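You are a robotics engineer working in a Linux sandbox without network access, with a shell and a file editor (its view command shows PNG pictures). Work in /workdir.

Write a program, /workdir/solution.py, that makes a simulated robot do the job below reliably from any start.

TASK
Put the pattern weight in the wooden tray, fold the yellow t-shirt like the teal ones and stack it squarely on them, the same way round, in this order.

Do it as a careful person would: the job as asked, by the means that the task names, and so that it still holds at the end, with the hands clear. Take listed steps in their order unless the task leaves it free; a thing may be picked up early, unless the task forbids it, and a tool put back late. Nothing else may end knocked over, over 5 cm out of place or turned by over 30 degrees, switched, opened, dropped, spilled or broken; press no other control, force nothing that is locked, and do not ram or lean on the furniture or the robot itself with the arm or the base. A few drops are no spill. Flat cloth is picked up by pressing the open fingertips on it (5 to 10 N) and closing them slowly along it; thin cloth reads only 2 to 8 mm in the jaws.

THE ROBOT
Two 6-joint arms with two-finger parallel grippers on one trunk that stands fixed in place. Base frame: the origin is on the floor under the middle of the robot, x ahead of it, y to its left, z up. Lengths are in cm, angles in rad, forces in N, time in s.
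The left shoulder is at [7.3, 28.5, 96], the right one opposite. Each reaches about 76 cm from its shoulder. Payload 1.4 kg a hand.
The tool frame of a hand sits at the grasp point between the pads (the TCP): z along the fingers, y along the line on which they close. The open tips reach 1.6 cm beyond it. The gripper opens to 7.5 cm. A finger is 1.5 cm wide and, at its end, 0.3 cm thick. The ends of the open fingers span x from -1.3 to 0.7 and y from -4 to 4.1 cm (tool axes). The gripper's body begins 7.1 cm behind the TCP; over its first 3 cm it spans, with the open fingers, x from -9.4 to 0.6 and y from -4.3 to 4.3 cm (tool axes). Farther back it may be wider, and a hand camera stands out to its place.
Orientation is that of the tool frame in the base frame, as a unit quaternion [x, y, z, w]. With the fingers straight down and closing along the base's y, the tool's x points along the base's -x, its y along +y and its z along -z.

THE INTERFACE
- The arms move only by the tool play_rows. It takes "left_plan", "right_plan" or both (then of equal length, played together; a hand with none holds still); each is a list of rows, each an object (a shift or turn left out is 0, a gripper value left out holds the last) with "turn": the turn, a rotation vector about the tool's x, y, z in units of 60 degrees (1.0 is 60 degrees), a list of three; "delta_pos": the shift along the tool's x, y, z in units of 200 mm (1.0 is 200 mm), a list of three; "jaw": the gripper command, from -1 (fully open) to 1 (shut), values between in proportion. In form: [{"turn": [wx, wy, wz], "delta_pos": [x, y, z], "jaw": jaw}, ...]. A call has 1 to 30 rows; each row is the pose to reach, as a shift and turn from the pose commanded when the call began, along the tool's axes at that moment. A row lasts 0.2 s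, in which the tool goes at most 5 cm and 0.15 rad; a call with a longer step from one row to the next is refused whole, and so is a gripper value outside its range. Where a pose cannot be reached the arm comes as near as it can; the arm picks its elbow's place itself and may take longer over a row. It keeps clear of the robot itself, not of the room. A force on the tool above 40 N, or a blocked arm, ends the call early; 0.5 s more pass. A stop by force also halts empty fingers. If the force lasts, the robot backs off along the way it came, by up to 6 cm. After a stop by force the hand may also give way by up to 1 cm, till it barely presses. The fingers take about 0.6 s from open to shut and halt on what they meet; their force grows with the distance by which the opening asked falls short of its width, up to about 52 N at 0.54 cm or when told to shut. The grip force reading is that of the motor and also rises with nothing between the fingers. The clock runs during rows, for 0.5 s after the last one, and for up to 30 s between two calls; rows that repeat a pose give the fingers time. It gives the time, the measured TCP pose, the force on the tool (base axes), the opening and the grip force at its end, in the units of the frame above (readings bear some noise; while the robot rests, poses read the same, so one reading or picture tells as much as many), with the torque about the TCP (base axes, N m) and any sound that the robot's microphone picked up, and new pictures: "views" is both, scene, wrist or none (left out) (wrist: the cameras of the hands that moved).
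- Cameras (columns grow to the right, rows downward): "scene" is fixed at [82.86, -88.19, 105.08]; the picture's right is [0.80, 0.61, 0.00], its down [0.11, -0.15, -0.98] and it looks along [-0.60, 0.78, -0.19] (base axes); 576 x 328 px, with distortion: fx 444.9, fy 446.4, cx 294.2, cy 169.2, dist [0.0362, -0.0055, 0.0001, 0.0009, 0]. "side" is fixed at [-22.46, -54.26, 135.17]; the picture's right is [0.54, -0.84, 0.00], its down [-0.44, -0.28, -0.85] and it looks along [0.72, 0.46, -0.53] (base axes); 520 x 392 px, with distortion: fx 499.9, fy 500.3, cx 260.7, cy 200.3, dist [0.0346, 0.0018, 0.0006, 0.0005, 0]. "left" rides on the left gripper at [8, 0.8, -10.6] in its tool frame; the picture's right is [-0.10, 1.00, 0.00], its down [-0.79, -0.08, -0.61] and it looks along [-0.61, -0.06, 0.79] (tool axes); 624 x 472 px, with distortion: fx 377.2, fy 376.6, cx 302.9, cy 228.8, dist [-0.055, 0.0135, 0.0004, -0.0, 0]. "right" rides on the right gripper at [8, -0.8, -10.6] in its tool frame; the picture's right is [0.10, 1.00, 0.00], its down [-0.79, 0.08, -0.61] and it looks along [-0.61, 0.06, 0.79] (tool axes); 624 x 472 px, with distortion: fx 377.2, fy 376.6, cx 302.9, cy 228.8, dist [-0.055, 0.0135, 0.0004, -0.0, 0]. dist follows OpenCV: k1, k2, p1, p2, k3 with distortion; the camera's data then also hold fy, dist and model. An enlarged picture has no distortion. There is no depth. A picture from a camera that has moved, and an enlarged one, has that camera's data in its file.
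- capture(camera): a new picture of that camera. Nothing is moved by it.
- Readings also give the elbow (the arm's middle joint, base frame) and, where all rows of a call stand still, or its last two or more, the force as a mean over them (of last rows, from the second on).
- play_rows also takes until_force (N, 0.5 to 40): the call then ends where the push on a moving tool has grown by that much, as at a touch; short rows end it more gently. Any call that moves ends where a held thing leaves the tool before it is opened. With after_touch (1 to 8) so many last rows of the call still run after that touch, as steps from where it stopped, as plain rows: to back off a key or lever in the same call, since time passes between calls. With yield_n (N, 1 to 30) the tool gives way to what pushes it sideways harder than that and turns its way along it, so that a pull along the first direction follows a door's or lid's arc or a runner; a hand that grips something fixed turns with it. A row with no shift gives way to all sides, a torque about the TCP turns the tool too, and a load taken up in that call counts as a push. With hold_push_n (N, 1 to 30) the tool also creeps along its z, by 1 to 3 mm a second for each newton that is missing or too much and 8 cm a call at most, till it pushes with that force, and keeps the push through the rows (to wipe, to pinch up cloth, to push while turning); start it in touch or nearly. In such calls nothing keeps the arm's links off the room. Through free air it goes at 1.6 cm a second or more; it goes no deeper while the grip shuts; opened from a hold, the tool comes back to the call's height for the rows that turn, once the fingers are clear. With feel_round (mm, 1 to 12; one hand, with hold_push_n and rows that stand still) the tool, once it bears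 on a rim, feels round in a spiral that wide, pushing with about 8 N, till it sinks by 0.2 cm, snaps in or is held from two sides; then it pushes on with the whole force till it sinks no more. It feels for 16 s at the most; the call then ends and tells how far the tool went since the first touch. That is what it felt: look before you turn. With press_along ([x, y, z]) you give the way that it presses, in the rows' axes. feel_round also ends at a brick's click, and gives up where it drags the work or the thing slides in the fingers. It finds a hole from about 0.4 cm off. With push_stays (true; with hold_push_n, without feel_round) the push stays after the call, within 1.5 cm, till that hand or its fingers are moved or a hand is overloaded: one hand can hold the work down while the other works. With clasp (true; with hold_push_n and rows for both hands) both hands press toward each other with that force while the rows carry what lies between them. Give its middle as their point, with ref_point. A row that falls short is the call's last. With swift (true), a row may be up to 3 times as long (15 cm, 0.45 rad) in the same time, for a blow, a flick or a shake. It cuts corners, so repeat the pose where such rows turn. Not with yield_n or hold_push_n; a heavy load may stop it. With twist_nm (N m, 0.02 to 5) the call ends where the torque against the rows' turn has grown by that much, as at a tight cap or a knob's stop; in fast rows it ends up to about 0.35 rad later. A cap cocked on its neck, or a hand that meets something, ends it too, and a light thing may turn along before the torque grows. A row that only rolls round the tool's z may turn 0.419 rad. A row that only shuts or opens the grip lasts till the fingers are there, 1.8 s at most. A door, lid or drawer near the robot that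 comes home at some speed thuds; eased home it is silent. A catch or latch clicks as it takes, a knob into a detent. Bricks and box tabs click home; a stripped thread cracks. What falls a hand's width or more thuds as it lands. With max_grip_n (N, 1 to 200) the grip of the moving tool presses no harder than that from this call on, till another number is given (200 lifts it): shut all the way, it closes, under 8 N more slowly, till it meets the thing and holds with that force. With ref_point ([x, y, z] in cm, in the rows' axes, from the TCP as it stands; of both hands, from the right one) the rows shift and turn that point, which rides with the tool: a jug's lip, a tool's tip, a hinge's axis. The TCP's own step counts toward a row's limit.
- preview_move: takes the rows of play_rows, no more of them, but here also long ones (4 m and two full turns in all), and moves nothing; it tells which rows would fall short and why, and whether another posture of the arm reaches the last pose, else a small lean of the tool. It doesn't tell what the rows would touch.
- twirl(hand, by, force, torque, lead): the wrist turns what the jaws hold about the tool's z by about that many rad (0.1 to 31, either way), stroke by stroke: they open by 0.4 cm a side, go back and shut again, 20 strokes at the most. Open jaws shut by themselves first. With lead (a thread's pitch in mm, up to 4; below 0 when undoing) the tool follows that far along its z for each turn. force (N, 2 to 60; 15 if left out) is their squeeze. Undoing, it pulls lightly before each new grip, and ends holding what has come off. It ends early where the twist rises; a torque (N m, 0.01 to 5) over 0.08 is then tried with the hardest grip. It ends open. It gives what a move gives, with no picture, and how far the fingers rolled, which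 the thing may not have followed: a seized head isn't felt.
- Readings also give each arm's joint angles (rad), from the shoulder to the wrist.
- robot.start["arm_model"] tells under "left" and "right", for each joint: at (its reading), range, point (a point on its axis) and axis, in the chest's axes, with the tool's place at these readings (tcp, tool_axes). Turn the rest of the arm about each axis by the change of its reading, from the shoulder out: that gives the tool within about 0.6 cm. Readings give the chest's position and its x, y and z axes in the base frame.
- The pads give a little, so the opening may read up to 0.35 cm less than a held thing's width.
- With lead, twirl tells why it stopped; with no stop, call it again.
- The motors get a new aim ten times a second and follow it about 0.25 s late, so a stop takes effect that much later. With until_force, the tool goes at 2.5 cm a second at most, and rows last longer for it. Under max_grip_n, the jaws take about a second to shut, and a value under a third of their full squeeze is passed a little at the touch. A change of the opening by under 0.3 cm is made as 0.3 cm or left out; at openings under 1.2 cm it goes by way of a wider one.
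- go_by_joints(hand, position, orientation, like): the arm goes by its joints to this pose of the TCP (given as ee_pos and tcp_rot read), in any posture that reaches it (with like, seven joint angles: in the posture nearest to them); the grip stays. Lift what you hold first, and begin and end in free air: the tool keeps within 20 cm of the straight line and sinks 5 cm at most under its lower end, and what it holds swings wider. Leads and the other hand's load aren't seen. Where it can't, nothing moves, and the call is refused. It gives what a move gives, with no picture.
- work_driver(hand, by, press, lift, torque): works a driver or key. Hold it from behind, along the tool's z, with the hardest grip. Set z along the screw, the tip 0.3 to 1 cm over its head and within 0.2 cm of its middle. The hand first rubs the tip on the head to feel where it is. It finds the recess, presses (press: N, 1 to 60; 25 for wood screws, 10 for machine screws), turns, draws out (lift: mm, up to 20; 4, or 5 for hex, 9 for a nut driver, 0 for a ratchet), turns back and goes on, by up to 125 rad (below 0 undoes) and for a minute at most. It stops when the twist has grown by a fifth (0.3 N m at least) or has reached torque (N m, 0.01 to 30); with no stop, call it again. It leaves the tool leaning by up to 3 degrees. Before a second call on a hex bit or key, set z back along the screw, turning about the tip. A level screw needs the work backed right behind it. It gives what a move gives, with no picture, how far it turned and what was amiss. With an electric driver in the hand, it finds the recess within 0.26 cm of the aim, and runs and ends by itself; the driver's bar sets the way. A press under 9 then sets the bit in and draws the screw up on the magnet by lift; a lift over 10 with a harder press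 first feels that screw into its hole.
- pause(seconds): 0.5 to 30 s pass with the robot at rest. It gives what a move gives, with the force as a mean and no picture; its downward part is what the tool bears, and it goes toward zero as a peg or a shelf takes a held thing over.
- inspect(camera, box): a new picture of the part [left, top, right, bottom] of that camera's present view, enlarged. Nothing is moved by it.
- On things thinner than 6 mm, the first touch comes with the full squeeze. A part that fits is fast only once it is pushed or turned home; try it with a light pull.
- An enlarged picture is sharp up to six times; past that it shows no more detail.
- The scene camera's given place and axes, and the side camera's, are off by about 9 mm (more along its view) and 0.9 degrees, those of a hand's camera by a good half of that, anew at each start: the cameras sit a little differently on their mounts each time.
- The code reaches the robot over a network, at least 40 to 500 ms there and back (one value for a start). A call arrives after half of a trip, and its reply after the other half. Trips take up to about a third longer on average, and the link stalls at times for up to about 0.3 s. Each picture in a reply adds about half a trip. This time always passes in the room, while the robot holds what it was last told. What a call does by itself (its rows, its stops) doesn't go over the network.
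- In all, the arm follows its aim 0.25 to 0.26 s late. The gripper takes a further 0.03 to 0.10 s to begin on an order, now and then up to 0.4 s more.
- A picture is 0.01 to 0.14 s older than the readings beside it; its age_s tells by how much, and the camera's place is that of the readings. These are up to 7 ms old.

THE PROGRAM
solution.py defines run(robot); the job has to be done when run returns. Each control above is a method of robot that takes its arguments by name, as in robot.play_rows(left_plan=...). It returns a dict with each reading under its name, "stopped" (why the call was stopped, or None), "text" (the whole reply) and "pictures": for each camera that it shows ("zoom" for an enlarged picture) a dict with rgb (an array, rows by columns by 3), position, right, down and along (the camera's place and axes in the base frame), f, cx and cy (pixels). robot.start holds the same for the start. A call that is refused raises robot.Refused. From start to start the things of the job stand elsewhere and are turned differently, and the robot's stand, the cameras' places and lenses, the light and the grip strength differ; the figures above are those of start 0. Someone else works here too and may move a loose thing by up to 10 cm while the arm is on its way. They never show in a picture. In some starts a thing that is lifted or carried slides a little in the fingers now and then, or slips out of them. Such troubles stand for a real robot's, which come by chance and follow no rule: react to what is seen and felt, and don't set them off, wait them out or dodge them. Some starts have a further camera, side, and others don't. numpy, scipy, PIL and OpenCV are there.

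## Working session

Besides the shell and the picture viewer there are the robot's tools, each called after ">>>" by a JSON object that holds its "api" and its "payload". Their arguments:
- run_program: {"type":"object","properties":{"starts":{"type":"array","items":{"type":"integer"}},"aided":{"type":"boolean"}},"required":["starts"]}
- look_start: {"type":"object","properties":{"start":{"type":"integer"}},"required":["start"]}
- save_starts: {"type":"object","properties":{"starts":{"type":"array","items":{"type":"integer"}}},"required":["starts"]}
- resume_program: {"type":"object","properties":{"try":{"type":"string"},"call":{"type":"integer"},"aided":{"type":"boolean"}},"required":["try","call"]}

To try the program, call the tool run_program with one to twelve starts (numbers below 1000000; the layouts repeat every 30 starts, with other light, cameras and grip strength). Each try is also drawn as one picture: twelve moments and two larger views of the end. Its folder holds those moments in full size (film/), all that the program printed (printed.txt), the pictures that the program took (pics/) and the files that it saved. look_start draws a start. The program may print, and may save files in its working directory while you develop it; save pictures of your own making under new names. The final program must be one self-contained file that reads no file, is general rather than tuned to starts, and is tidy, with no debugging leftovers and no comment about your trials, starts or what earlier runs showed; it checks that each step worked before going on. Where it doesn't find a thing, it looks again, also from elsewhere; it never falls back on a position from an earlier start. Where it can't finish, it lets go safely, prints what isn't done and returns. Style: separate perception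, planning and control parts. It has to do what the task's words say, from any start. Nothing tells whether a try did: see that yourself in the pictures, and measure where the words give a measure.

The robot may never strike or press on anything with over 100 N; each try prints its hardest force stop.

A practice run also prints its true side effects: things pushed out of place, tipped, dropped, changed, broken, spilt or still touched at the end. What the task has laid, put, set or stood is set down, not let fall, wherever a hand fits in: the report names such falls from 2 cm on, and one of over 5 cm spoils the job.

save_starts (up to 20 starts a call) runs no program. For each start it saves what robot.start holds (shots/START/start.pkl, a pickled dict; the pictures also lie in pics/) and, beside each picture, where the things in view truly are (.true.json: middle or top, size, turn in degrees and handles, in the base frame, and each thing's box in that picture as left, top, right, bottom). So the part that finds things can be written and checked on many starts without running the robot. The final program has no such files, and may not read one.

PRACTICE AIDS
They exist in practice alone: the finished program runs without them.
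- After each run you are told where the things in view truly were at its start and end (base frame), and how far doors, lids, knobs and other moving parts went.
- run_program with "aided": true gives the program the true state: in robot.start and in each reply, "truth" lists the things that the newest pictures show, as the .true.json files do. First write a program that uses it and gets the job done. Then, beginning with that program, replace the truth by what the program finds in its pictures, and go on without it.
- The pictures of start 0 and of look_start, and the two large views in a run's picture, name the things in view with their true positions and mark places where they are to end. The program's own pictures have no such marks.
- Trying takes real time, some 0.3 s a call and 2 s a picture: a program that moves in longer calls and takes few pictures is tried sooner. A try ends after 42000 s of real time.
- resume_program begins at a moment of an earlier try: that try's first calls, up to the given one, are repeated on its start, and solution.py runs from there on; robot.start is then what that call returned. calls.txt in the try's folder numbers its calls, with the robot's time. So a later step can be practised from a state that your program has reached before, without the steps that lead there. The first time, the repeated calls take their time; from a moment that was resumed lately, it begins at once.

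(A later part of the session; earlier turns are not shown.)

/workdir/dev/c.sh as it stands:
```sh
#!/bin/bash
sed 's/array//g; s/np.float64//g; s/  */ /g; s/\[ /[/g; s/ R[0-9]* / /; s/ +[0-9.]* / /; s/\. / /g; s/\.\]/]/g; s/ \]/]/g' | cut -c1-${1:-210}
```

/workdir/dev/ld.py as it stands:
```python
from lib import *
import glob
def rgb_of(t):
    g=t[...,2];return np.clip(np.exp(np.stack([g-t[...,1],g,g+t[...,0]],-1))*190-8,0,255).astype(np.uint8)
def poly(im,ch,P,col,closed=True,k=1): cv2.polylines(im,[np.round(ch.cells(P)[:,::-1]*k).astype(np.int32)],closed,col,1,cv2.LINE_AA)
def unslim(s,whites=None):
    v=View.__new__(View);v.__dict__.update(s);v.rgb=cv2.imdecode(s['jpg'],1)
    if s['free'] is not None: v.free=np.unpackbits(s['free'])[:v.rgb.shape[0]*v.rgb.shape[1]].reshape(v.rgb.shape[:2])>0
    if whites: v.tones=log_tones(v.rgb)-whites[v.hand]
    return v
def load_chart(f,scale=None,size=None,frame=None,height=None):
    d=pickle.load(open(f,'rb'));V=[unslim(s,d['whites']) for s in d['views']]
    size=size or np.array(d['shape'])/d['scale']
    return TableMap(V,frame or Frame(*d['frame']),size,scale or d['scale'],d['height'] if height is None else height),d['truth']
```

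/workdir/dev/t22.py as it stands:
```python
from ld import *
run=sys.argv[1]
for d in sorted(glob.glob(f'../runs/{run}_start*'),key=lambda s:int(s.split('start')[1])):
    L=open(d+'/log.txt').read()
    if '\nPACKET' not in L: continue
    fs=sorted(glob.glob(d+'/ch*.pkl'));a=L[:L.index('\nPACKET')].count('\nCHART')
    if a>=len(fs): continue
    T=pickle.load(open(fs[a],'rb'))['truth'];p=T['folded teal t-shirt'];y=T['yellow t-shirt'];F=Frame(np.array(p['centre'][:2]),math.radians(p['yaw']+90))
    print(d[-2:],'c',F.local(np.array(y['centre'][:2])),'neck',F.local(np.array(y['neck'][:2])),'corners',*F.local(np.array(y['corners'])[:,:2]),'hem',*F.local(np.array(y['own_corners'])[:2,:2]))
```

```bash
cd /workdir/dev; python3 mh.py 036 172 9 1:14,33,34 2:25,26 8:23,24 10:8,19,30,31 14:12,27,28 15:10 20:28 22:9,20,32,33 24:13,30 27:18 28:13,23,24 29:16; python3 t22.py 036 | ./c.sh 150
```

```text
t1 c [-0.31 -0.87] neck [8.33 -2.74] corners [-8.07 8.14] [-9.17 -9.05] [8.63 -10.13] [9.05 9.67] hem [9.49 6.69] [9.27 -5.77]
t2 c [0.21 0.35] neck [9.73 0.37] corners [-8.03 9.98] [-7.26 -8.34] [10.58 -9.51] [9.21 10.99] hem [9.82 7.14] [10.76 -8.94]
t8 c [-1.15 1.01] neck [7.4 1.62] corners [-8 7.74] [-9.03 -6.45] [8.68 -6.97] [7.34 9.51] hem [7.15 7.19] [3.58 -9]
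10 c [-0.68 -0.27] neck [7.35 -0.13] corners [-7.86 -9.37] [10.03 -10.31] [9.82 9.88] [-8.71 7.33] hem [10.1 8.2] [10.72 -8.22]
14 c [-0.51 -0.06] neck [7.27 -2.11] corners [-8.84 -7.4] [8.93 -9.95] [10.33 7.3] [-7.31 8.73] hem [10.41 4.08] [8.88 -6.33]
20 c [25.83 -2.01] neck [34.05 -2.27] corners [18.15 6.24] [19.11 -10.46] [36.88 -10.71] [36.15 7.16] hem [36.82 3.97] [36.79 -9.7]
22 c [-0.94 0.34] neck [8.31 -0.26] corners [-8.05 8.89] [-8.96 -7.06] [6.59 -9.96] [9.64 8.94] hem [9.79 5.27] [7.11 -7.38]
24 c [25.06 -8.15] neck [33.32 -10.64] corners [20.31 1.28] [16.52 -12.67] [31.23 -19.91] [37.46 -4.38] hem [36.16 -9.21] [32.73 -16.2]
28 c [-1.19 -0.63] neck [8.93 -0.99] corners [-8.71 8.05] [-10.11 -8.3] [6.26 -10.43] [7.39 8.15] hem [7.01 5.36] [6.21 -6.91]
```

View /workdir/tmp/m.png

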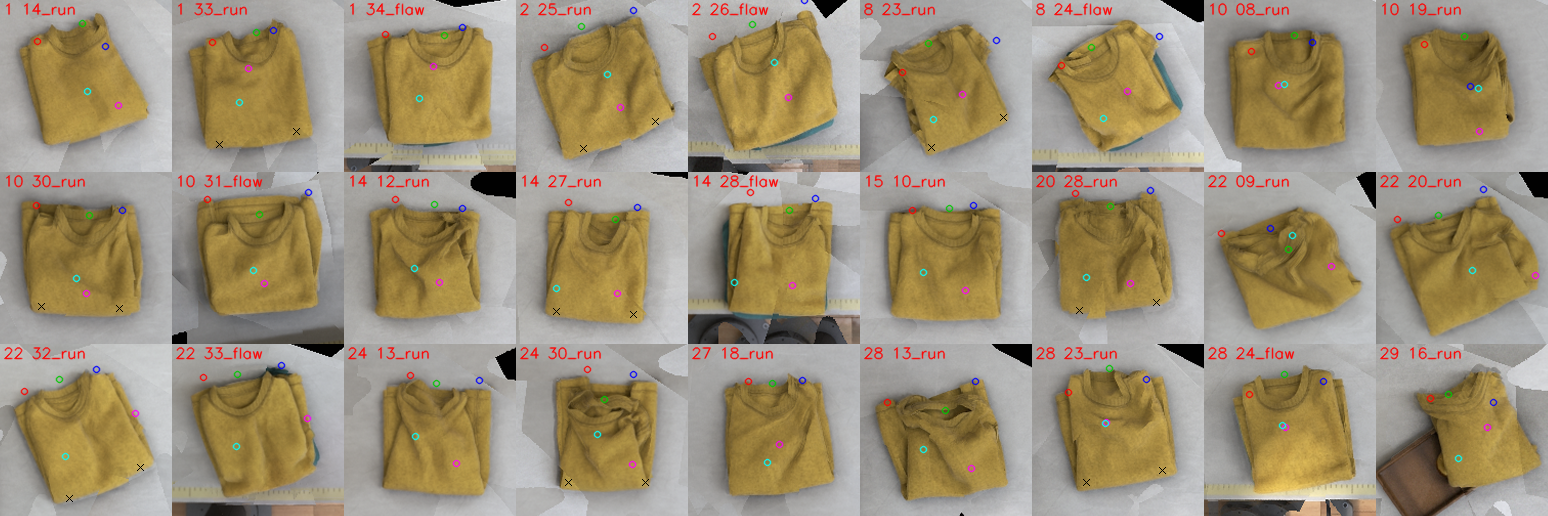

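```bash
cd /workdir/dev; ls; wc -l src/*; cat build.sh; cat src/z_run.py; cat src/a_head.py
```

```text
a1.py
a2.py
a3.py
ba0.py
ba1.py
ba2.py
ba3.py
base.py
build.sh
c.sh
c1.py
c2.py
c3.py
c4.py
chk.py
dg.py
dg.sh
e1.py
e2.py
e3.py
e4.py
ed.py
fake.py
harness.py
kin0.py
l1.py
l2.py
l3.py
lab.sh
lab0.py
lab1.py
lay.py
lays.py
ld.py
lib.py
mf.py
mg.py
mh.py
mkstate.py
mm.py
mont.py
ms.py
mt.py
ortho.py
p1.py
p2.py
rep.sh
show.py
src
src_v1
src_v2
src_v3
src_v4
src_v5
st
sv.py
sv0.py
sv1.py
t0.py
t1.py
t10.py
t11.py
t12.py
t13.py
t14.py
t15.py
t16.py
t17.py
t18.py
t19.py
t2.py
t20.py
t21.py
t22.py
t23.py
t24.py
t25.py
t3.py
t4.py
t5.py
t6.py
t7.py
t8.py
t9.py
v1.py
x1.py
x2.py
x3.py
x4.py
x5.py
x6.py
x7.py
y1.py
y2.py
y3.py
y4.py
y5.py
y6.py
    21 src/a_head.py
   170 src/b_kin.py
   169 src/c_calib.py
   292 src/d_map.py
   190 src/e_shirt.py
   281 src/f_plan.py
   144 src/f_push.py
   101 src/f_shirt.py
   177 src/g_ctrl.py
    79 src/g_hands.py
   221 src/h_job.py
   115 src/i_spread.py
    66 src/j_fold.py
   133 src/k_stack.py
    31 src/z_run.py
  2190 total
#!/bin/bash
cd /workdir/dev; if [ -z "$1" ]; then cat src/*.py > ../solution.py; else cat src/*.py harness.py "$@" > ../solution.py; fi; python3 -c "compile(open('/workdir/solution.py').read(),'s','exec')"


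def fold_and_stack(bench, to_do):
    """Folds the shirt anew until it lies neatly on the pile, letting a little more pass each time."""
    bench.site = choose_site(bench.table, [bench.tray, bench.pile])
    for allowed in ALLOWED_FLAWS:
        try:
            packet = FoldStep(bench).run(SpreadStep(bench).run())
        except Blocked:
            ClothHands(bench.arms).put_down(bench.cloth.middle)
            continue
        if packet.flaws().max() < allowed:
            flaw = StackStep(bench).run(packet, allowed + 0.15)
            if flaw < math.inf:
                return flaw
    raise Unfinished('the yellow t-shirt would not fold neatly')


ALLOWED_FLAWS = (0.85, 0.9, 1.0, 1.1, 3.0)


def run(robot):
    bench = Bench(robot)
    try:
        bench.survey()
        WeightStep(bench).run()
        fold_and_stack(bench, [])
    except (Unfinished, Blocked, robot.Refused) as trouble:
        print(f'Not done: {trouble}.')
    bench.arms.let_go()
    bench.arms.rest()
"""Put the pattern weight in its tray, fold the yellow t-shirt and stack it on the teal ones.

Parts: geometry, perception (calibration, table map, things, shirt), planning, control and the job.
Lengths are in cm, angles in rad, and places in the robot's base frame.
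"""
import contextlib
import functools
import itertools
import math
import re
from dataclasses import dataclass

import cv2
import numpy as np
from scipy import interpolate, ndimage, optimize, sparse
from scipy.spatial.transform import Rotation

HANDS = ('left', 'right')
SIDE = {'left': 1.0, 'right': -1.0}
TABLE_Z = 74.0
UP = np.array([0.0, 0.0, 1.0])
```

```bash
cd /workdir/dev; cat src/f_plan.py src/f_shirt.py
```

```text
# ======================================================================================
# Planning: tool poses, paths and viewpoints
# ======================================================================================

class Unfinished(Exception):
    """A step of the job cannot be done."""


class Blocked(Exception):
    """A move cannot be made, or the robot ended it early."""


def mirrored(hand, degrees):
    """Joint angles from a posture given for both arms alike, with the azimuth counted inward."""
    side = SIDE[hand]
    return np.radians(degrees) * (-side, 1, 1, 1, side, side)


REST = {'left': mirrored('left', (0, -25, 118, 70, 0, 0)), 'right': mirrored('right', (-28, -25, 118, 70, 0, 0))}
SURVEY = (((20, 20, 90, 65, 0, 0), (-20, 20, 90, 65, 0, 0)),
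          ((60, 20, 100, 80, 60, 35), (-40, 20, 70, 80, 0, 105)),
          ((70, 0, 85, 80, 40, 105), (-30, 0, 95, 80, 45, 80)),
          ((35, 35, 70, 75, -10, -50), (-40, 0, 85, 80, -20, -105)),
          ((35, 20, 60, 80, -40, -105), (-35, 0, 100, 80, -50, -70)),
          ((10, 10, 65, 80, -55, -105), (-20, 0, 70, 80, -60, -105)),
          ((-10, 0, 100, 80, -20, -105), (20, 20, 60, 80, -40, -105)),
          ((-5, 10, 100, 60, -30, -70), (20, 35, 70, 75, -10, -50)),
          ((15, 45, 55, 55, 15, 20), (50, 20, 100, 80, 55, 45)),
          ((5, 0, 100, 80, 0, 0), (65, 0, 85, 80, 50, 105)),
          ((28, 0, 100, 80, 40, 70), (15, 45, 55, 55, 15, 20)))


@dataclass
class Pose:
    """Where the fingertips are and how the tool is turned.

    The fingers point by tilt toward the direction yaw; they close across it, and level unless there is a lean.
    """
    tip: np.ndarray
    yaw: float
    tilt: float = 0.0
    lean: float = 0.0

    def axes(self):
        return rot_z(self.yaw) @ rot_y(-self.tilt) @ TOOL_DOWN @ rot_x(self.lean)

    def angles(self):
        return np.array([self.yaw, self.tilt, self.lean])

    def slant(self):
        """The angle between the fingers and straight down."""
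        return math.acos(math.cos(self.tilt) * math.cos(self.lean))

    def moved(self, shift):
        return Pose(self.tip + shift, *self.angles())

    def toward(self, other, share):
        return Pose(self.tip + share * (other.tip - self.tip), *(self.angles() + share * (other.angles() - self.angles())))


def shifted(poses, shift):
    return {hand: pose.moved(shift) for hand, pose in poses.items()}


def outward(hand, place):
    return bearing(place[:2] - SHOULDER[hand][:2])


def reach_distance(hand, places):
    return np.linalg.norm(np.asarray(places)[..., :2] - SHOULDER[hand][:2], axis=-1)


def closing_yaw(hand, place, closing):
    """The more comfortable of the two yaws at which the fingers close along this direction."""
    return outward(hand, place) + wrap(closing + math.pi / 2 - outward(hand, place), math.pi)


class Reach:
    """Finds joint angles and tool orientations for the calibrated arms; an arm that is not named rests."""
    JOINT_MARGIN, BODY_GAP, ARM_GAP, RESTING_GAP, TABLE_GAP = 0.07, 0.5, 3.0, 5.5, 0.3
    TOLERANCE = 0.03
    LOOSE, LEVEL = np.array([1.0, 1.0, 1.5]), np.array([1.0, 1.0, 5.0])

    def __init__(self, models):
        self.models = models
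        self.resting = {hand: arm_balls(hand, REST[hand]) for hand in HANDS}

    def joints(self, hand, pose):
        axes = pose.axes()
        return self.models[hand].joints(pose.tip - TIP_Z * axes[:, 2], axes)

    def pose(self, hand, q):
        place, axes = self.models[hand].tool(q, 0)
        yaw, tilt, lean = Rotation.from_matrix(axes @ TOOL_DOWN).as_euler('ZYX')
        return Pose(place + TIP_Z * axes[:, 2], outward(hand, place) + wrap(yaw - outward(hand, place)), -tilt, -lean)

    def strains(self, poses):
        """By how much these poses overstep each limit, in rad or what is like it; 0 where they don't."""
        balls, found = dict(self.resting), []
        for hand, pose in poses.items():
            q = self.joints(hand, pose)
            balls[hand] = arm_balls(hand, q + self.models[hand].offset)
            found += [self.JOINT_MARGIN - joint_margins(q), [(self.BODY_GAP - body_gap(arm_balls(hand, q))) / 15,
                                                             (self.TABLE_GAP - lowest_point(balls[hand], 13)) / 15]]
        least = self.ARM_GAP if len(poses) == 2 else self.RESTING_GAP
        found.append((least - ball_gaps(balls['left'], balls['right']).min(1)) / 15)
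        return np.maximum(np.concatenate(found), 0)

    def gap(self, poses):
        return arm_gap({**REST, **{hand: self.joints(hand, pose) for hand, pose in poses.items()}})

    def reaches(self, poses):
        return self.strains(poses).max() < self.TOLERANCE

    def settle(self, wanted, stiffness=LOOSE, start=None):
        """Poses at the wanted places, turned as little from the wanted orientations as the arms need, or None."""
        if not self.strains(wanted).any():
            return wanted
        aim, weights = np.concatenate([pose.angles() for pose in wanted.values()]), np.tile(stiffness, len(wanted))

        def poses_at(angles):
            return {hand: Pose(wanted[hand].tip, *own) for hand, own in zip(wanted, angles.reshape(-1, 3))}

        def misfits(angles):
            return np.concatenate([weights * (angles - aim), 25 * self.strains(poses_at(angles))])

        easy = {hand: Pose(pose.tip, outward(hand, pose.tip), 0.6) for hand, pose in wanted.items()}
        for first in (start or wanted, easy):
            angles = np.concatenate([first[hand].angles() for hand in wanted])
            poses = poses_at(optimize.least_squares(misfits, angles, xtol=2e-3, ftol=2e-3, max_nfev=25).x)
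            if self.reaches(poses):
                return poses
        return None

    def track(self, rows, stiffness, start):
        """Settled poses for a list of wanted ones, each sought from the one before."""
        track = [start]
        for wanted in rows:
            poses = self.settle(wanted, stiffness, track[-1])
            if poses is None:
                raise Blocked(f'{[np.round(pose.tip).tolist() for pose in wanted.values()]} is out of reach')
            track.append(poses)
        return track[1:]


def rows_through(stations, speed):
    """Evenly paced poses per hand, one for each row, along stations of which the first is the present one."""
    keys = np.array([[[*station[hand].tip, *station[hand].angles()] for hand in stations[0]] for station in stations])
    legs = np.linalg.norm(np.diff(keys, axis=0) * (1, 1, 1, 15, 10, 10), axis=2).max(1)
    run = np.concatenate([[0], np.cumsum(legs + 1e-6)])
    steps = math.ceil(run[-1] / speed / 0.2) + 1
    pace = np.cumsum(np.minimum(np.minimum(np.arange(steps), np.arange(steps)[::-1]) + 0.7, 2.0))
    values = interpolate.interp1d(run / run[-1], keys, axis=0)(pace / pace[-1])
    return [{hand: Pose(own[:3], *own[3:]) for hand, own in zip(stations[0], row)} for row in values]


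def joint_path(starts, goals, clearance):
    """An eased path of joint angles per hand, raised where it would dip toward the table."""
    steps = 2
    for hand, goal in goals.items():
        way = length(forward(hand, goal)[0] - forward(hand, starts[hand])[0])
        steps = max(steps, math.ceil(way / 6), math.ceil(length(goal - starts[hand]) / 0.24))
    paths = {}
    for hand, goal in goals.items():
        floor = min(clearance, *(lowest_point(arm_balls(hand, q)) for q in (starts[hand], goal)))
        paths[hand] = []
        for i in range(steps):
            q = starts[hand] + ease((i + 1) / steps) * (goal - starts[hand])
            for _ in range(30):
                if lowest_point(arm_balls(hand, q)) > floor - 0.01:
                    break
                q = q - (0, 0.015, 0.005, 0, 0, 0)
            paths[hand].append(q)
    return paths


def gaps_along(starts, paths):
    """The gap between the arms at each step of their paths."""
    return [arm_gap({**starts, **dict(zip(paths, step))}) for step in zip(*paths.values())]


class Viewpoints:
    """Chooses arm postures from which the hand cameras see given places well."""

    def __init__(self, eyes, allowed):
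        self.eyes, self.options = eyes, []
        postures = itertools.product(range(-50, 81, 10), ((0, 65), (0, 85), (0, 100), (20, 50), (20, 70), (20, 90), (40, 40), (40, 60), (55, 35)),
                                     (60, 80), range(-60, 61, 20), (-105, -70, -35, 0, 35, 70, 105))
        for (azimuth, arm, *wrist), hand in itertools.product(postures, HANDS):
            q = mirrored(hand, (azimuth, *arm, *wrist))
            place, axes = eyes.models[hand].tool(q, 0)
            shift, turn = eyes.mounts[hand]
            if (axes @ turn)[2, 2] < -0.8 and place[2] > TABLE_Z + 18 and allowed(arm_balls(hand, q)[10:]):
                if arm_gap({**REST, hand: q}) > 5 and body_gap(arm_balls(hand, q)) > 1:
                    self.options.append((hand, q, place + axes @ shift, axes @ turn))
        self.places, self.axes = (np.array([option[i] for option in self.options]) for i in (2, 3))
        self.is_left = np.array([option[0] == 'left' for option in self.options])

    def quality(self, points):
        """How well each option sees each point, from 0 to 1."""
        offsets = points - self.places[:, None]
        local, distance = offsets @ self.axes, np.linalg.norm(offsets, axis=-1)
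        visible = np.zeros(distance.shape, bool)
        for hand, own in zip(HANDS, (self.is_left, ~self.is_left)):
            free = np.pad(~grown(self.eyes.grippers[hand], 16)[10:-10, 10:-10], 10)
            pixels = (local[own] / np.maximum(local[own][..., 2:], 1e-3)) @ self.eyes.lenses[hand].T
            visible[own] = free[np.clip(pixels[..., 1], 0, free.shape[0] - 1).astype(int),
                                np.clip(pixels[..., 0], 0, free.shape[1] - 1).astype(int)]
        return visible * np.clip((-offsets[..., 2] / distance - 0.6) / 0.4, 0, 1) * np.minimum(1, 42 / distance)

    def choose(self, centre, radius, count, hands=HANDS):
        """So many postures, from different places, that together cover this disc on the table."""
        grid = np.array(list(itertools.product(np.linspace(-1, 1, 13), repeat=2)))
        points = np.array([at_height(centre + radius * g, 1.0) for g in grid if length(g) <= 1.01])
        quality = self.quality(points) * np.array([option[0] in hands for option in self.options])[:, None]
        covered, fresh, chosen = np.zeros(len(points)), np.ones(len(quality)), []
        for _ in range(count):
            best = int(np.argmax(fresh * ((1 - np.exp(-1.5 * quality)) @ np.exp(-1.5 * covered))))
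            covered += quality[best]
            fresh *= np.clip(np.linalg.norm(self.places - self.places[best], axis=1) / 9, 0, 1)
            chosen.append(self.options[best][:2])
        return chosen


class Terrain:
    """A coarse grid of the table, for carrying something low and around what lies there."""
    STEP = 2.0

    def __init__(self, table, obstacles):
        """Each obstacle is a function that gives the distance to it, and its height."""
        self.places = np.stack(np.meshgrid(np.arange(10, 80, self.STEP), np.arange(-70, 60, self.STEP), indexing='ij'), -1)
        self.edge = table.local(self.places)[..., 0]
        distances = np.array([distance(self.places) for distance, _ in obstacles])
        self.room = np.minimum(distances.min(0), self.edge)
        self.heights = np.max([height * np.clip((7.5 - d) / 3, 0, 1) for d, (_, height) in zip(distances, obstacles)], axis=0)

    def cell(self, place):
        return int(np.linalg.norm(self.places - place, axis=-1).argmin())

    def handover(self, start):
        """A free spot that both hands reach with ease."""
        far = np.max([reach_distance(hand, self.places) for hand in HANDS], axis=0)
        cost = np.maximum(far, 50) + 0.15 * np.linalg.norm(self.places - start, axis=-1) + 6 * np.maximum(7 - self.room, 0)
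        return self.places.reshape(-1, 2)[cost.argmin()]

    def route(self, start, goal, strain):
        """Places from start to goal, and the height that has to be cleared at each; strain tells the arm's at a place."""
        strains = np.apply_along_axis(strain, -1, self.places)
        cost = (1 + 2 * self.heights + 5 * np.maximum(4 - self.edge, 0) + 100 * (strains > 0) + 4 * grown(strains > 0, 1)).ravel()
        index = np.arange(cost.size).reshape(strains.shape)
        links = [(index[:-1], index[1:], 1.0), (index[:, :-1], index[:, 1:], 1.0),
                 (index[:-1, :-1], index[1:, 1:], 1.41), (index[:-1, 1:], index[1:, :-1], 1.41)]
        a, b, size = (np.concatenate([np.broadcast_to(link[i], link[0].shape).ravel() for link in links]) for i in range(3))
        graph = sparse.csr_matrix((size * (cost[a] + cost[b]), (a, b)), shape=(cost.size,) * 2)
        previous = sparse.csgraph.dijkstra(graph, directed=False, indices=self.cell(goal), return_predecessors=True)[1]
        cells = [self.cell(start)]
        while previous[cells[-1]] >= 0:
            cells.append(previous[cells[-1]])
        places = np.vstack([start, start, self.places.reshape(-1, 2)[cells[1:-1]], goal, goal])
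        places[1:-1] = ndimage.uniform_filter1d(places, 3, axis=0)[1:-1]
        return places, self.heights.ravel()[[self.cell(place) for place in places]]


def choose_site(table, obstacles):
    """Where to spread the shirt: a frame at the place of its collar that points toward its hem."""
    body = np.array(list(itertools.product(np.linspace(2.5, PATTERN.LENGTH + 1, 8), np.linspace(-14, 14, 7))))
    sleeves = np.array(list(itertools.product((9, 16), (-19, -16, 16, 19))))
    best = []
    for x, y, angle in itertools.product(np.arange(23, 46, 1.0), np.arange(-30, 31, 1.5), np.radians(np.arange(-50, 51, 10))):
        site = Frame(np.array([x, y]), angle)
        far = max(reach_distance(hand, site.world((PATTERN.LENGTH - 3, 8 * SIDE[hand]))) for hand in HANDS)
        shoulders = {hand: site.world((4, 11 * SIDE[hand])) for hand in HANDS}
        cost = far + 12 * abs(wrap(angle - table.angle))
        cost += sum(1.5 * max(28 - reach_distance(hand, place), 0) + 3 * max(27 - place[0], 0) for hand, place in shoulders.items())
        for points, weight in ((site.world(body), 8.0), (site.world(sleeves), 2.0)):
            room = min(table.local(points)[:, 0].min(), *(box.distance(points).min() for box in obstacles))
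            cost += weight * max(1.5 - room, 0)
        best.append((cost, site))
    return min(best, key=lambda option: option[0])[1]


# ======================================================================================
# Planning: holding and laying cloth
# ======================================================================================

def pinch_poses(reach, places, closing, slack):
    """Poses that pinch at a place per hand and close along a direction, as far as the slack lets them turn; or None."""
    options = []
    for tilt in (0.0, 0.3, 0.6):
        wanted = {}
        for hand, place in places.items():
            turn = np.clip(closing_yaw(hand, place, closing) - outward(hand, place), -slack, slack)
            wanted[hand] = Pose(at_height(place, 0.0), outward(hand, place) + turn, tilt)
        poses = reach.settle(wanted, Reach.LEVEL)
        if poses:
            flaw = 8 * max(max(abs(pose.lean) for pose in poses.values()) - 0.06, 0) + max(4.5 - reach.gap(poses), 0)
            if flaw == 0:
                return poses
            options.append((flaw + tilt, poses))
    return min(options, key=lambda option: option[0])[1] if options else None


def single_pinch(reach, place, closing):
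    """The pose of the hand that best closes along a direction at this place."""
    options = []
    for hand in HANDS:
        poses = reach.settle({hand: Pose(at_height(place, 0.0), closing_yaw(hand, place, closing))}, Reach.LEVEL)
        if poses and abs(poses[hand].lean) < 0.1:
            askew = abs(wrap(poses[hand].yaw + math.pi / 2 - closing, math.pi))
            options.append((2 * askew + abs(poses[hand].tilt) + 0.02 * reach_distance(hand, place), poses))
    if not options:
        raise Blocked('the cloth is out of reach')
    return min(options, key=lambda option: option[0])[1]


def edge_pinches(reach, places, closing):
    """Poses that pinch side by side and both close along a direction."""
    wanted = {hand: Pose(at_height(place, 0), closing - SIDE[hand] * math.pi / 2, 0.3) for hand, place in places.items()}
    return reach.track([wanted], np.array([4.0, 0.7, 8.0]), wanted)[0]


def pair_frame(places):
    """The frame midway between a place per hand, turned so that the left hand's lies to its left."""
    left, right = places['left'][:2], places['right'][:2]
    return Frame((left + right) / 2, wrap(bearing(left - right) - math.pi / 2))


def uncrossed(places):
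    """Two places shared out so that the arms need not cross."""
    return dict(zip(HANDS, sorted(places, key=lambda place: -place[1])))


class Span:
    """Two hands that hold an edge of cloth between them, each turned to that edge about as it was at the pinch."""

    def __init__(self, poses):
        self.frame = pair_frame({hand: pose.tip for hand, pose in poses.items()})
        self.width = length(poses['left'].tip - poses['right'].tip)
        self.turns = {hand: np.clip(wrap(pose.yaw - self.frame.angle), -0.5, 0.5) for hand, pose in poses.items()}

    def at(self, frame, along, height):
        lean = np.clip((26 - self.width) / 40, 0, 0.25)
        return {hand: Pose(at_height(frame.world((along, SIDE[hand] * self.width / 2)), height),
                           frame.angle + self.turns[hand], 0.15, SIDE[hand] * lean) for hand in HANDS}

    def loosely_at(self, frame, height):
        """The same places, with the fingers pointing away from their shoulders."""
        return {hand: Pose(pose.tip, outward(hand, pose.tip), 0.3) for hand, pose in self.at(frame, 0, height).items()}

    def limit(self, reach, frame, distances, height, slant):
        """The first of these distances along the frame at which the hands can be without slanting more than this."""
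        for along in distances:
            poses = reach.settle(self.at(frame, along, height))
            if poses and max(pose.slant() for pose in poses.values()) < slant:
                return along
        raise Blocked('there is no room to lay the cloth')


def between(first, second, share):
    return Frame(first.origin + share * (second.origin - first.origin), first.angle + share * (second.angle - first.angle))


def carry_over(poses, goals, profile, end_height, lean=0.0):
    """Stations that carry pinched cloth to a goal per hand; the profile gives shares of the way and heights."""
    stations = []
    for share, rise in profile:
        stations.append({})
        for hand, pose in poses.items():
            way = goals[hand] - pose.tip[:2]
            back = share * lean * (unit(way) @ heading(pose.yaw + math.pi / 2))
            stations[-1][hand] = Pose(at_height(pose.tip[:2] + share * way, rise + share * end_height), pose.yaw, pose.tilt, pose.lean - back)
    return stations


def arc_profile(height):
    return [((1 - math.cos(angle)) / 2, height * math.sin(angle)) for angle in np.linspace(0, math.pi, 9)[1:]]


def roll_profile(height):
    return [(share, height * rise) for share, rise in ((0.03, 0.3), (0.12, 0.7), (0.25, 1), (0.75, 1), (0.9, 0.6), (1, 0))]
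```

```bash
cd /workdir/dev; cat src/g_ctrl.py src/g_hands.py src/i_spread.py
```

```text
# ======================================================================================
# Control: moving the arms
# ======================================================================================

class Arms:
    """Plays paths of joint angles, making up for the joints' friction and the wrists' slowness."""
    FRICTION = np.radians([0.38, 1.2, 1.0, 0.9, 0.68, 0.6])
    LEAD = np.array([0.0, 0.0, 0.0, 0.8, 0.6, 0.7])
    HARMLESS = (1.2, 0.1)

    def __init__(self, robot):
        self.robot, self.reply = robot, robot.start
        self.reach = Reach({hand: ArmModel(hand) for hand in HANDS})
        self.q = {hand: read_joints(self.reply, hand) for hand in HANDS}
        self.aim, self.sent, self.pose, self.adrift = {}, {}, {}, set()
        self.way = {hand: np.zeros(6) for hand in HANDS}
        self.drive = {hand: np.zeros(6) for hand in HANDS}
        self.friction = {hand: self.FRICTION.copy() for hand in HANDS}
        for hand in HANDS:
            self.restart(hand)

    def take(self, reply):
        self.reply = reply
        for hand in HANDS:
            q = read_joints(reply, hand)
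            self.way[hand] = np.clip(self.way[hand] + (q - self.q[hand]) / 0.01, -1, 1)
            self.q[hand] = q

    def restart(self, hand):
        """Go on from the measured pose, as the commanded one is known only roughly."""
        self.aim[hand], self.sent[hand], self.drive[hand] = self.q[hand], forward(hand, self.q[hand]), np.zeros(6)
        self.pose[hand] = self.reach.pose(hand, self.q[hand])
        self.adrift.add(hand)

    def anchor(self, hand):
        """In free air, make the robot's commanded pose the one that is assumed here."""
        place, axes = self.sent[hand]
        try:
            self.take(self.robot.go_by_joints(hand=hand, position=place.tolist(), like=list(self.reply[hand + '_joint angles']),
                                              orientation=Rotation.from_matrix(axes).as_quat().tolist()))
        except self.robot.Refused:
            return
        if self.reply['stopped']:
            self.restart(hand)
        else:
            self.adrift.discard(hand)

    def tip(self, hand):
        place, axes = self.reach.models[hand].tool(self.q[hand], self.way[hand])
        return place + TIP_Z * axes[:, 2]

    def opening(self, hand):
        return self.reply[hand + '_gripper_width']

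    def commands(self, hand, path, gaps):
        """The joint angles to ask for so that the arm follows this path; they lead it only where there is room."""
        before, asked = self.aim[hand], []
        drive = self.drive[hand]
        for q, after, gap in zip(path, path[1:] + path[-1:], gaps):
            drive = np.clip(drive + (q - before) / 0.005, -1, 1)
            most = np.clip(min(gap - 2.5, body_gap(arm_balls(hand, q))) / 25, 0, 0.2)
            wanted = q + drive * self.friction[hand] + self.LEAD * np.clip(after - q, -most, most)
            asked.append(np.clip(wanted, JOINT_LOW - (0, 0, 0.1, 0, 0, 0) + 0.01, JOINT_HIGH - 0.01))
            before = q
        self.aim[hand], self.drive[hand] = path[-1], drive
        return asked

    def play(self, paths, openings=None, settle=0, **options):
        """Follow a list of joint angles per hand, one for each row; openings gives the jaws' gap per row."""
        paths = {hand: list(path) + [path[-1]] * settle for hand, path in paths.items()}
        gaps = gaps_along(self.aim, paths)
        if min(gaps) < min(0.0, arm_gap(self.aim) - 0.5):
            raise Blocked('the arms would meet')
        asked = {hand: [forward(hand, q) for q in self.commands(hand, path, gaps)] for hand, path in paths.items()}
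        rows, before = [], {hand: self.sent[hand] for hand in paths}
        for i in range(len(next(iter(paths.values())))):
            steps = {hand: (asked[hand][i][0] - before[hand][0], turn_between(before[hand][1], asked[hand][i][1])) for hand in paths}
            parts = max(max(math.ceil(length(shift) / 14.5), math.ceil(length(turn) / 0.43), 1) for shift, turn in steps.values())
            for share in np.arange(1, parts + 1) / parts:
                poses = {hand: (before[hand][0] + share * shift, before[hand][1] @ rot_vec(share * turn))
                         for hand, (shift, turn) in steps.items()}
                rows.append((poses, openings[i] if openings and i < len(openings) else None))
            before = rows[-1][0]
        for first in range(0, len(rows), 30):
            last = first + 30 >= len(rows)
            self.send(rows[first:first + 30], {key: value for key, value in options.items() if last or key != 'views'})

    def send(self, rows, options):
        plans = {}
        for hand in rows[0][0]:
            place, axes = self.sent[hand]
            plan = plans[hand + '_plan'] = []
            for poses, opening in rows:
                plan.append({'delta_pos': ((poses[hand][0] - place) @ axes / 20).tolist(),
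                             'turn': (turn_between(axes, poses[hand][1]) / (math.pi / 3)).tolist()})
                if opening is not None:
                    plan[-1]['jaw'] = 1 - 2 * float(opening) / JAW_OPEN
        self.take(self.robot.play_rows(**plans, swift=True, **options))
        self.sent.update(rows[-1][0])
        shortfalls = np.array(re.findall(r'short by ([\d.]+) cm and ([\d.]+) rad', self.reply['text']), float).reshape(-1, 2)
        if self.reply['stopped'] or (shortfalls > self.HARMLESS).any():
            for hand in rows[0][0]:
                self.restart(hand)
            raise Blocked(self.reply['stopped'] or 'a pose is out of reach')
        if len(shortfalls):
            self.adrift.update(rows[0][0])

    def learn_friction(self):
        """After a long move that has settled: shift the friction estimates by part of what is left over."""
        for hand in HANDS:
            left_over = (self.aim[hand] - self.q[hand]) * np.trunc(self.drive[hand])
            self.friction[hand] = np.clip(self.friction[hand] + 0.25 * np.clip(left_over, -0.008, 0.008),
                                          0.4 * self.FRICTION, 1.8 * self.FRICTION)

    def travel(self, goals, opening=None, clearance=10.0, **options):
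        """Go through free air to these joint angles, one arm after the other where they would meet."""
        orders = [[goals]] + [[{hand: goals[hand]} for hand in order] for order in itertools.permutations(goals)]
        plans = []
        for order in orders:
            now, legs, gap = dict(self.aim), [], 1.5
            for leg in order:
                legs.append(joint_path(now, leg, clearance))
                gap = min(gap, *gaps_along(now, legs[-1]))
                now.update(leg)
            plans.append((gap, legs))
        for paths in max(plans, key=lambda plan: plan[0])[1]:
            self.play(paths, [opening], **options)

    def go(self, poses, opening=None, **options):
        """Travel to these poses."""
        poses = self.reach.track([poses], Reach.LOOSE, poses)[0]
        self.travel({hand: self.reach.joints(hand, pose) for hand, pose in poses.items()}, opening, **options)
        self.pose.update(poses)

    def poses(self, hands):
        return {hand: self.pose[hand] for hand in hands}

    def follow(self, rows, openings=None, stiffness=Reach.LOOSE, **options):
        """Pass through poses per hand, one for each row, as nearly in their orientation as the arms can."""
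        track = self.reach.track(rows, stiffness, self.poses(rows[0]))
        self.play({hand: [self.reach.joints(hand, poses[hand]) for poses in track] for hand in rows[0]}, openings, **options)
        self.pose.update(track[-1])

    def glide(self, stations, speed=20.0, opening=None, **options):
        """Pass smoothly through these stations."""
        self.follow(rows_through([self.poses(stations[0]), *stations], speed), [opening], **options)

    def shift(self, hands, shift, speed=20.0, **options):
        self.glide([shifted(self.poses(hands), shift)], speed, **options)

    def jaws(self, hands, opening, **options):
        self.play({hand: [self.aim[hand]] for hand in hands}, [opening], **options)

    def rest(self, hands=HANDS, opening=JAW_OPEN):
        goals = {hand: REST[hand] for hand in hands}
        goals = {hand: q for hand, q in goals.items() if length(q - self.aim[hand]) > 0.02}
        if goals:
            self.travel(goals, opening)
        for hand in self.adrift.intersection(hands):
            self.anchor(hand)

    def let_go(self, hands=HANDS):
        """Open these hands and raise those that are down at the table, by whichever way is free."""
        self.jaws(hands, JAW_OPEN, settle=1)
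        for aside in (0.0, 3.0, 6.0):
            for hand in [hand for hand in hands if self.tip(hand)[2] < TABLE_Z + 10]:
                pose = self.pose[hand] = self.reach.pose(hand, self.aim[hand])
                freed = Pose(pose.tip + aside * np.array([0.5, 0.5 * SIDE[hand], 0.7]), pose.yaw, pose.tilt - aside / 30, pose.lean)
                with contextlib.suppress(Blocked):
                    self.glide([{hand: freed}, {hand: freed.moved(12 * UP)}], 20 - 2 * aside)
        if self.adrift.intersection(hands):
            self.rest(hands)

    def view(self, hand):
        return View(hand, self.reply['pictures'][hand], self.q[hand], self.way[hand], self.q[other_hand(hand)])


class ClothHands:
    """Pinches, stretches and releases cloth."""
    PRESS, LEAST_HELD, MOST_HELD = 1.0, 0.06, 2.5

    def __init__(self, arms):
        self.arms = arms

    def holding(self):
        return [hand for hand in HANDS if self.LEAST_HELD < self.arms.opening(hand) < self.MOST_HELD]

    def pinch(self, poses, opening, toward, rise=7.0, drawn=0.0):
        """Take the cloth at these poses, and give those in which it is held.

        A hand that misses tries again a little toward a place; drawn moves the hands that way as they shut.
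        """
        arms, poses = self.arms, dict(poses)
        arms.rest([hand for hand in HANDS if hand not in poses])
        arms.go(shifted(poses, rise * UP), opening, settle=1)
        inward = {hand: np.append(unit(toward[hand] - pose.tip[:2]), 0) for hand, pose in poses.items()}
        heights = [0.75 * rise, 0.3 * rise + 0.8, 1.2, 0.7, 0.1, -self.PRESS / 2, -self.PRESS, -self.PRESS]
        shares = [0.2, 0.4, 0.6, 0.8, 1, 1, 1] if drawn else [0.5, 1, 1, 1]
        for _ in range(5):
            arms.follow([shifted(poses, height * UP) for height in heights], stiffness=Reach.LEVEL)
            arms.follow([{hand: pose.moved(share * drawn * inward[hand] - (self.PRESS + 0.2 * (i % 2 == 0)) * UP) for hand, pose in poses.items()}
                         for i, share in enumerate(shares)], [opening * (1 - share) for share in shares[:shares.index(1) + 1]], Reach.LEVEL)
            empty = set(poses) - set(self.holding())
            if not empty:
                return {hand: pose.moved(drawn * inward[hand]) for hand, pose in poses.items()}
            self.release(list(poses), opening, rise)
            poses.update({hand: poses[hand].moved(opening / 5 * inward[hand]) for hand in empty})
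        raise Blocked('a hand has not caught the cloth')

    def carry(self, stations, speed, **options):
        self.arms.glide(stations, speed, **options)
        if set(stations[0]) - set(self.holding()):
            raise Blocked('the cloth has left a hand')

    def release(self, hands, opening, rise=10.0):
        self.arms.jaws(hands, opening)
        self.arms.shift(hands, rise * UP, 30)

    def stretch(self, span, frame, along, height):
        """Draw the hands apart until the cloth between them is taut, and keep that width."""
        for _ in range(8):
            measured = length(self.arms.tip('left') - self.arms.tip('right'))
            if span.width - measured > 1.2:
                break
            span.width += 3.5
            self.carry([span.at(frame, along, height)], 20)
        span.width = measured + 0.3

    def gather(self, place, base, middle, spot):
        """Lift the cloth with one hand, at a place that lies so high, and lower it onto a spot."""
        hand = min(HANDS, key=lambda hand: reach_distance(hand, place))
        poses = shifted(single_pinch(self.arms.reach, place, outward(hand, place) + math.pi / 2), base * UP)
        poses = self.pinch(poses, 4.0, dict.fromkeys(poses, middle), 10.0)
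        self.carry([shifted(poses, 12 * UP)], 20)
        self.lower(*poses, spot, 30.0)
        self.release(list(poses), 4.0)

    def lower(self, hand, spot, height):
        self.arms.go({hand: Pose(at_height(spot, height), outward(hand, spot), 0.3)})
        self.arms.glide([{hand: Pose(at_height(spot, 5), outward(hand, spot))}])

    def put_down(self, spot):
        """After a mishap: lower what is still held, onto this spot if it hangs, and let go."""
        arms, held = self.arms, self.holding()
        arms.pose.update({hand: arms.reach.pose(hand, arms.aim[hand]) for hand in HANDS})
        heights = {hand: arms.pose[hand].tip[2] - TABLE_Z for hand in held}
        with contextlib.suppress(Blocked):
            if len(held) == 1 and heights[held[0]] > 12:
                arms.let_go([other_hand(held[0])])
                arms.rest([other_hand(held[0])])
                self.lower(held[0], spot, heights[held[0]])
            elif held:
                arms.glide([{hand: arms.pose[hand].moved(min(5 - heights[hand], 0) * UP) for hand in held}])
        arms.let_go()


class SpreadStep:
    """Lays the shirt out flat and face down with its collar toward the robot, hanging it by each end in turn."""
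    OPENING, INSET = 4.0, 1.3
    HEM_DROP, SHOULDER_DROP, CLEARANCE = 37.3, 34.2, 4.0
    HEAP_AREA, ROUGH_FIT, GOOD_FIT = 450.0, 42.0, 58.0
    ROUNDS = 20

    def __init__(self, bench):
        self.bench, self.arms, self.reach, self.hands = bench, bench.arms, bench.reach, ClothHands(bench.arms)
        self.site = bench.site
        self.middle = self.site.world((PATTERN.LENGTH / 2, 0))

    def run(self):
        """Gives how the shirt lies once it is ready to be folded."""
        held = None
        for tried in range(self.ROUNDS):
            patch = self.bench.see_cloth(*((self.middle, 26, 5) if held else (self.bench.cloth.middle, 18, 3)))
            lie = Lie.fitted(patch, self.site.angle + math.pi)
            if held == 'hem' and self.is_ready(lie, tried / self.ROUNDS):
                return lie
            try:
                held = self.lay_again(lie, held)
            except Blocked:
                self.hands.put_down(self.middle)
                held = None
        raise Unfinished('the yellow t-shirt would not lie flat')

    def is_ready(self, lie, patience):
        """Whether the shirt lies smooth and face down with both sleeves showing; more is let pass as patience runs out."""
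        sleeves = min(lie.extent(side, 21, 29)[1] for side in (1, -1))
        return (lie.score > 72 - 15 * patience and lie.cover() > 0.98 and lie.creases() < 0.01 + 0.1 * patience
                and sleeves > 15.5 - 4 * patience and abs(wrap(lie.frame.angle - math.pi - self.site.angle)) < 0.2 and not lie.is_face_up())

    def choices(self, lie, held):
        """Ends to hang the shirt by, each with a place per hand, the most promising first."""
        ends, patch = ('hem', 'shoulders') if held == 'shoulders' else ('shoulders', 'hem'), lie.patch
        corners = {'hem': [lie.hem_corner(side) for side in (-1, 1)], 'shoulders': [lie.shoulder(side) for side in (-1, 1)]}
        if lie.score > self.GOOD_FIT:
            order = -1 if lie.is_face_up() else 1
            yield from ((end, dict(zip(HANDS, corners[end][::order]))) for end in ends)
        if lie.score > (self.ROUGH_FIT if held == 'hem' else self.GOOD_FIT):
            yield from ((end, uncrossed(corners[end])) for end in ends)
        if held and patch.area > self.HEAP_AREA:
            yield ends[0], uncrossed(end_corners(patch, self.site.angle + (ends[0] == 'shoulders') * math.pi))
        yield 'shoulders', dict(zip(HANDS, far_corners(patch)))
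        yield 'shoulders', uncrossed(far_corners(patch))

    def lay_again(self, lie, held):
        """Hang the shirt by an end and lay it, or heap it up where both hands reach it; gives the end that was held."""
        for end, grips in self.choices(lie, held):
            crossed = abs(pair_frame(grips).angle) > 1.7
            poses = self.poses_for({other_hand(hand): place for hand, place in grips.items()} if crossed else grips)
            if poses and crossed:
                poses = self.poses_for(self.hand_over(self.take(poses)))
                if not poses:
                    return None
            if poses:
                span = self.take(poses)
                self.push_out(span) if end == 'hem' else self.drag_in(span, held is None)
                return end
        self.hands.gather(lie.patch.inner_point(self.middle, 2.5), 0.0, lie.patch.middle, self.middle)
        return None

    def poses_for(self, grips):
        """Poses that pinch the cloth near a place per hand, or None."""
        bench = self.bench
        on_table = bench.table.local(bench.cloth.chart.places)[..., 0] > 1.5
        places = {hand: bench.cloth.inner_point(place, self.INSET, on_table) for hand, place in grips.items()}
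        angle = pair_frame(places).angle
        return pinch_poses(self.reach, places, angle + math.pi / 2, 1.2 if abs(angle) < 1 else 0.3)

    def take(self, poses):
        """Pinch the cloth and lift it a little."""
        poses = self.hands.pinch(poses, self.OPENING, dict.fromkeys(HANDS, self.bench.cloth.middle), 10.0)
        span = Span(poses)
        span.width = max(span.width - 0.5, 18)
        self.hands.carry([shifted(poses, 5 * UP)], 25)
        return span

    def hand_over(self, span):
        """Turn two places that the arms would have to cross for until they lie one behind the other; gives them then."""
        turn = 1.45 if span.frame.local(self.bench.cloth.middle)[0] < 0 else -1.45
        spot = Frame(np.array([max(44, self.bench.table.origin[0] + 15), np.clip(self.middle[1] + 3, -6, 6)]), turn)
        halfway = Frame(spot.origin + (3, -9), (span.frame.angle + turn) / 2)
        self.hands.carry([span.loosely_at(between(halfway, spot, share), height) for share, height in ((0, 14), (0.6, 8), (0.9, 2), (1, 0))],
                         25, settle=1)
        grips = {other_hand(hand): self.arms.tip(hand)[:2] for hand in HANDS}
        self.hands.release(HANDS, self.OPENING)
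        self.bench.see_cloth(spot.origin, 18, 3)
        return grips

    def drag_in(self, span, from_heap):
        """Lay the shirt from far to near, its hem first."""
        drop = self.SHOULDER_DROP
        last = span.limit(self.reach, self.site, np.arange(PATTERN.LENGTH - drop - 3 * from_heap, 15, 0.5), 0, 0.45)
        first = span.limit(self.reach, self.site, np.arange(last + drop + 12, 20, -1.0), drop + self.CLEARANCE, 1.45)
        self.lay(span, first, last, drop)

    def push_out(self, span):
        """Lay the shirt from near to far, its collar first."""
        drop = self.HEM_DROP
        last = span.limit(self.reach, self.site, np.arange(drop, 20, -0.5), 0, 0.72)
        first = span.limit(self.reach, self.site, np.arange(21 - self.site.origin[0], 15, 1.0), drop + self.CLEARANCE, 1.0)
        self.lay(span, first, last, drop)

    def lay(self, span, first, last, drop):
        site, top, way = self.site, drop + self.CLEARANCE, np.sign(last - first)
        start = Frame(site.world((first, 0)), site.angle)
        self.hands.carry([span.loosely_at(between(span.frame, start, 0.4), 0.6 * top), span.at(site, first, top)], 35, settle=1)
        self.hands.stretch(span, site, first, top)
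        path = [(first + 0.5 * way, drop + 1), (first + 3 * way, drop - 3), (last - 2.5 * way, 1.5), (last, 0.0)]
        self.hands.carry([span.at(site, along, height) for along, height in path], 25, settle=1)
        self.hands.release(HANDS, self.OPENING)
```

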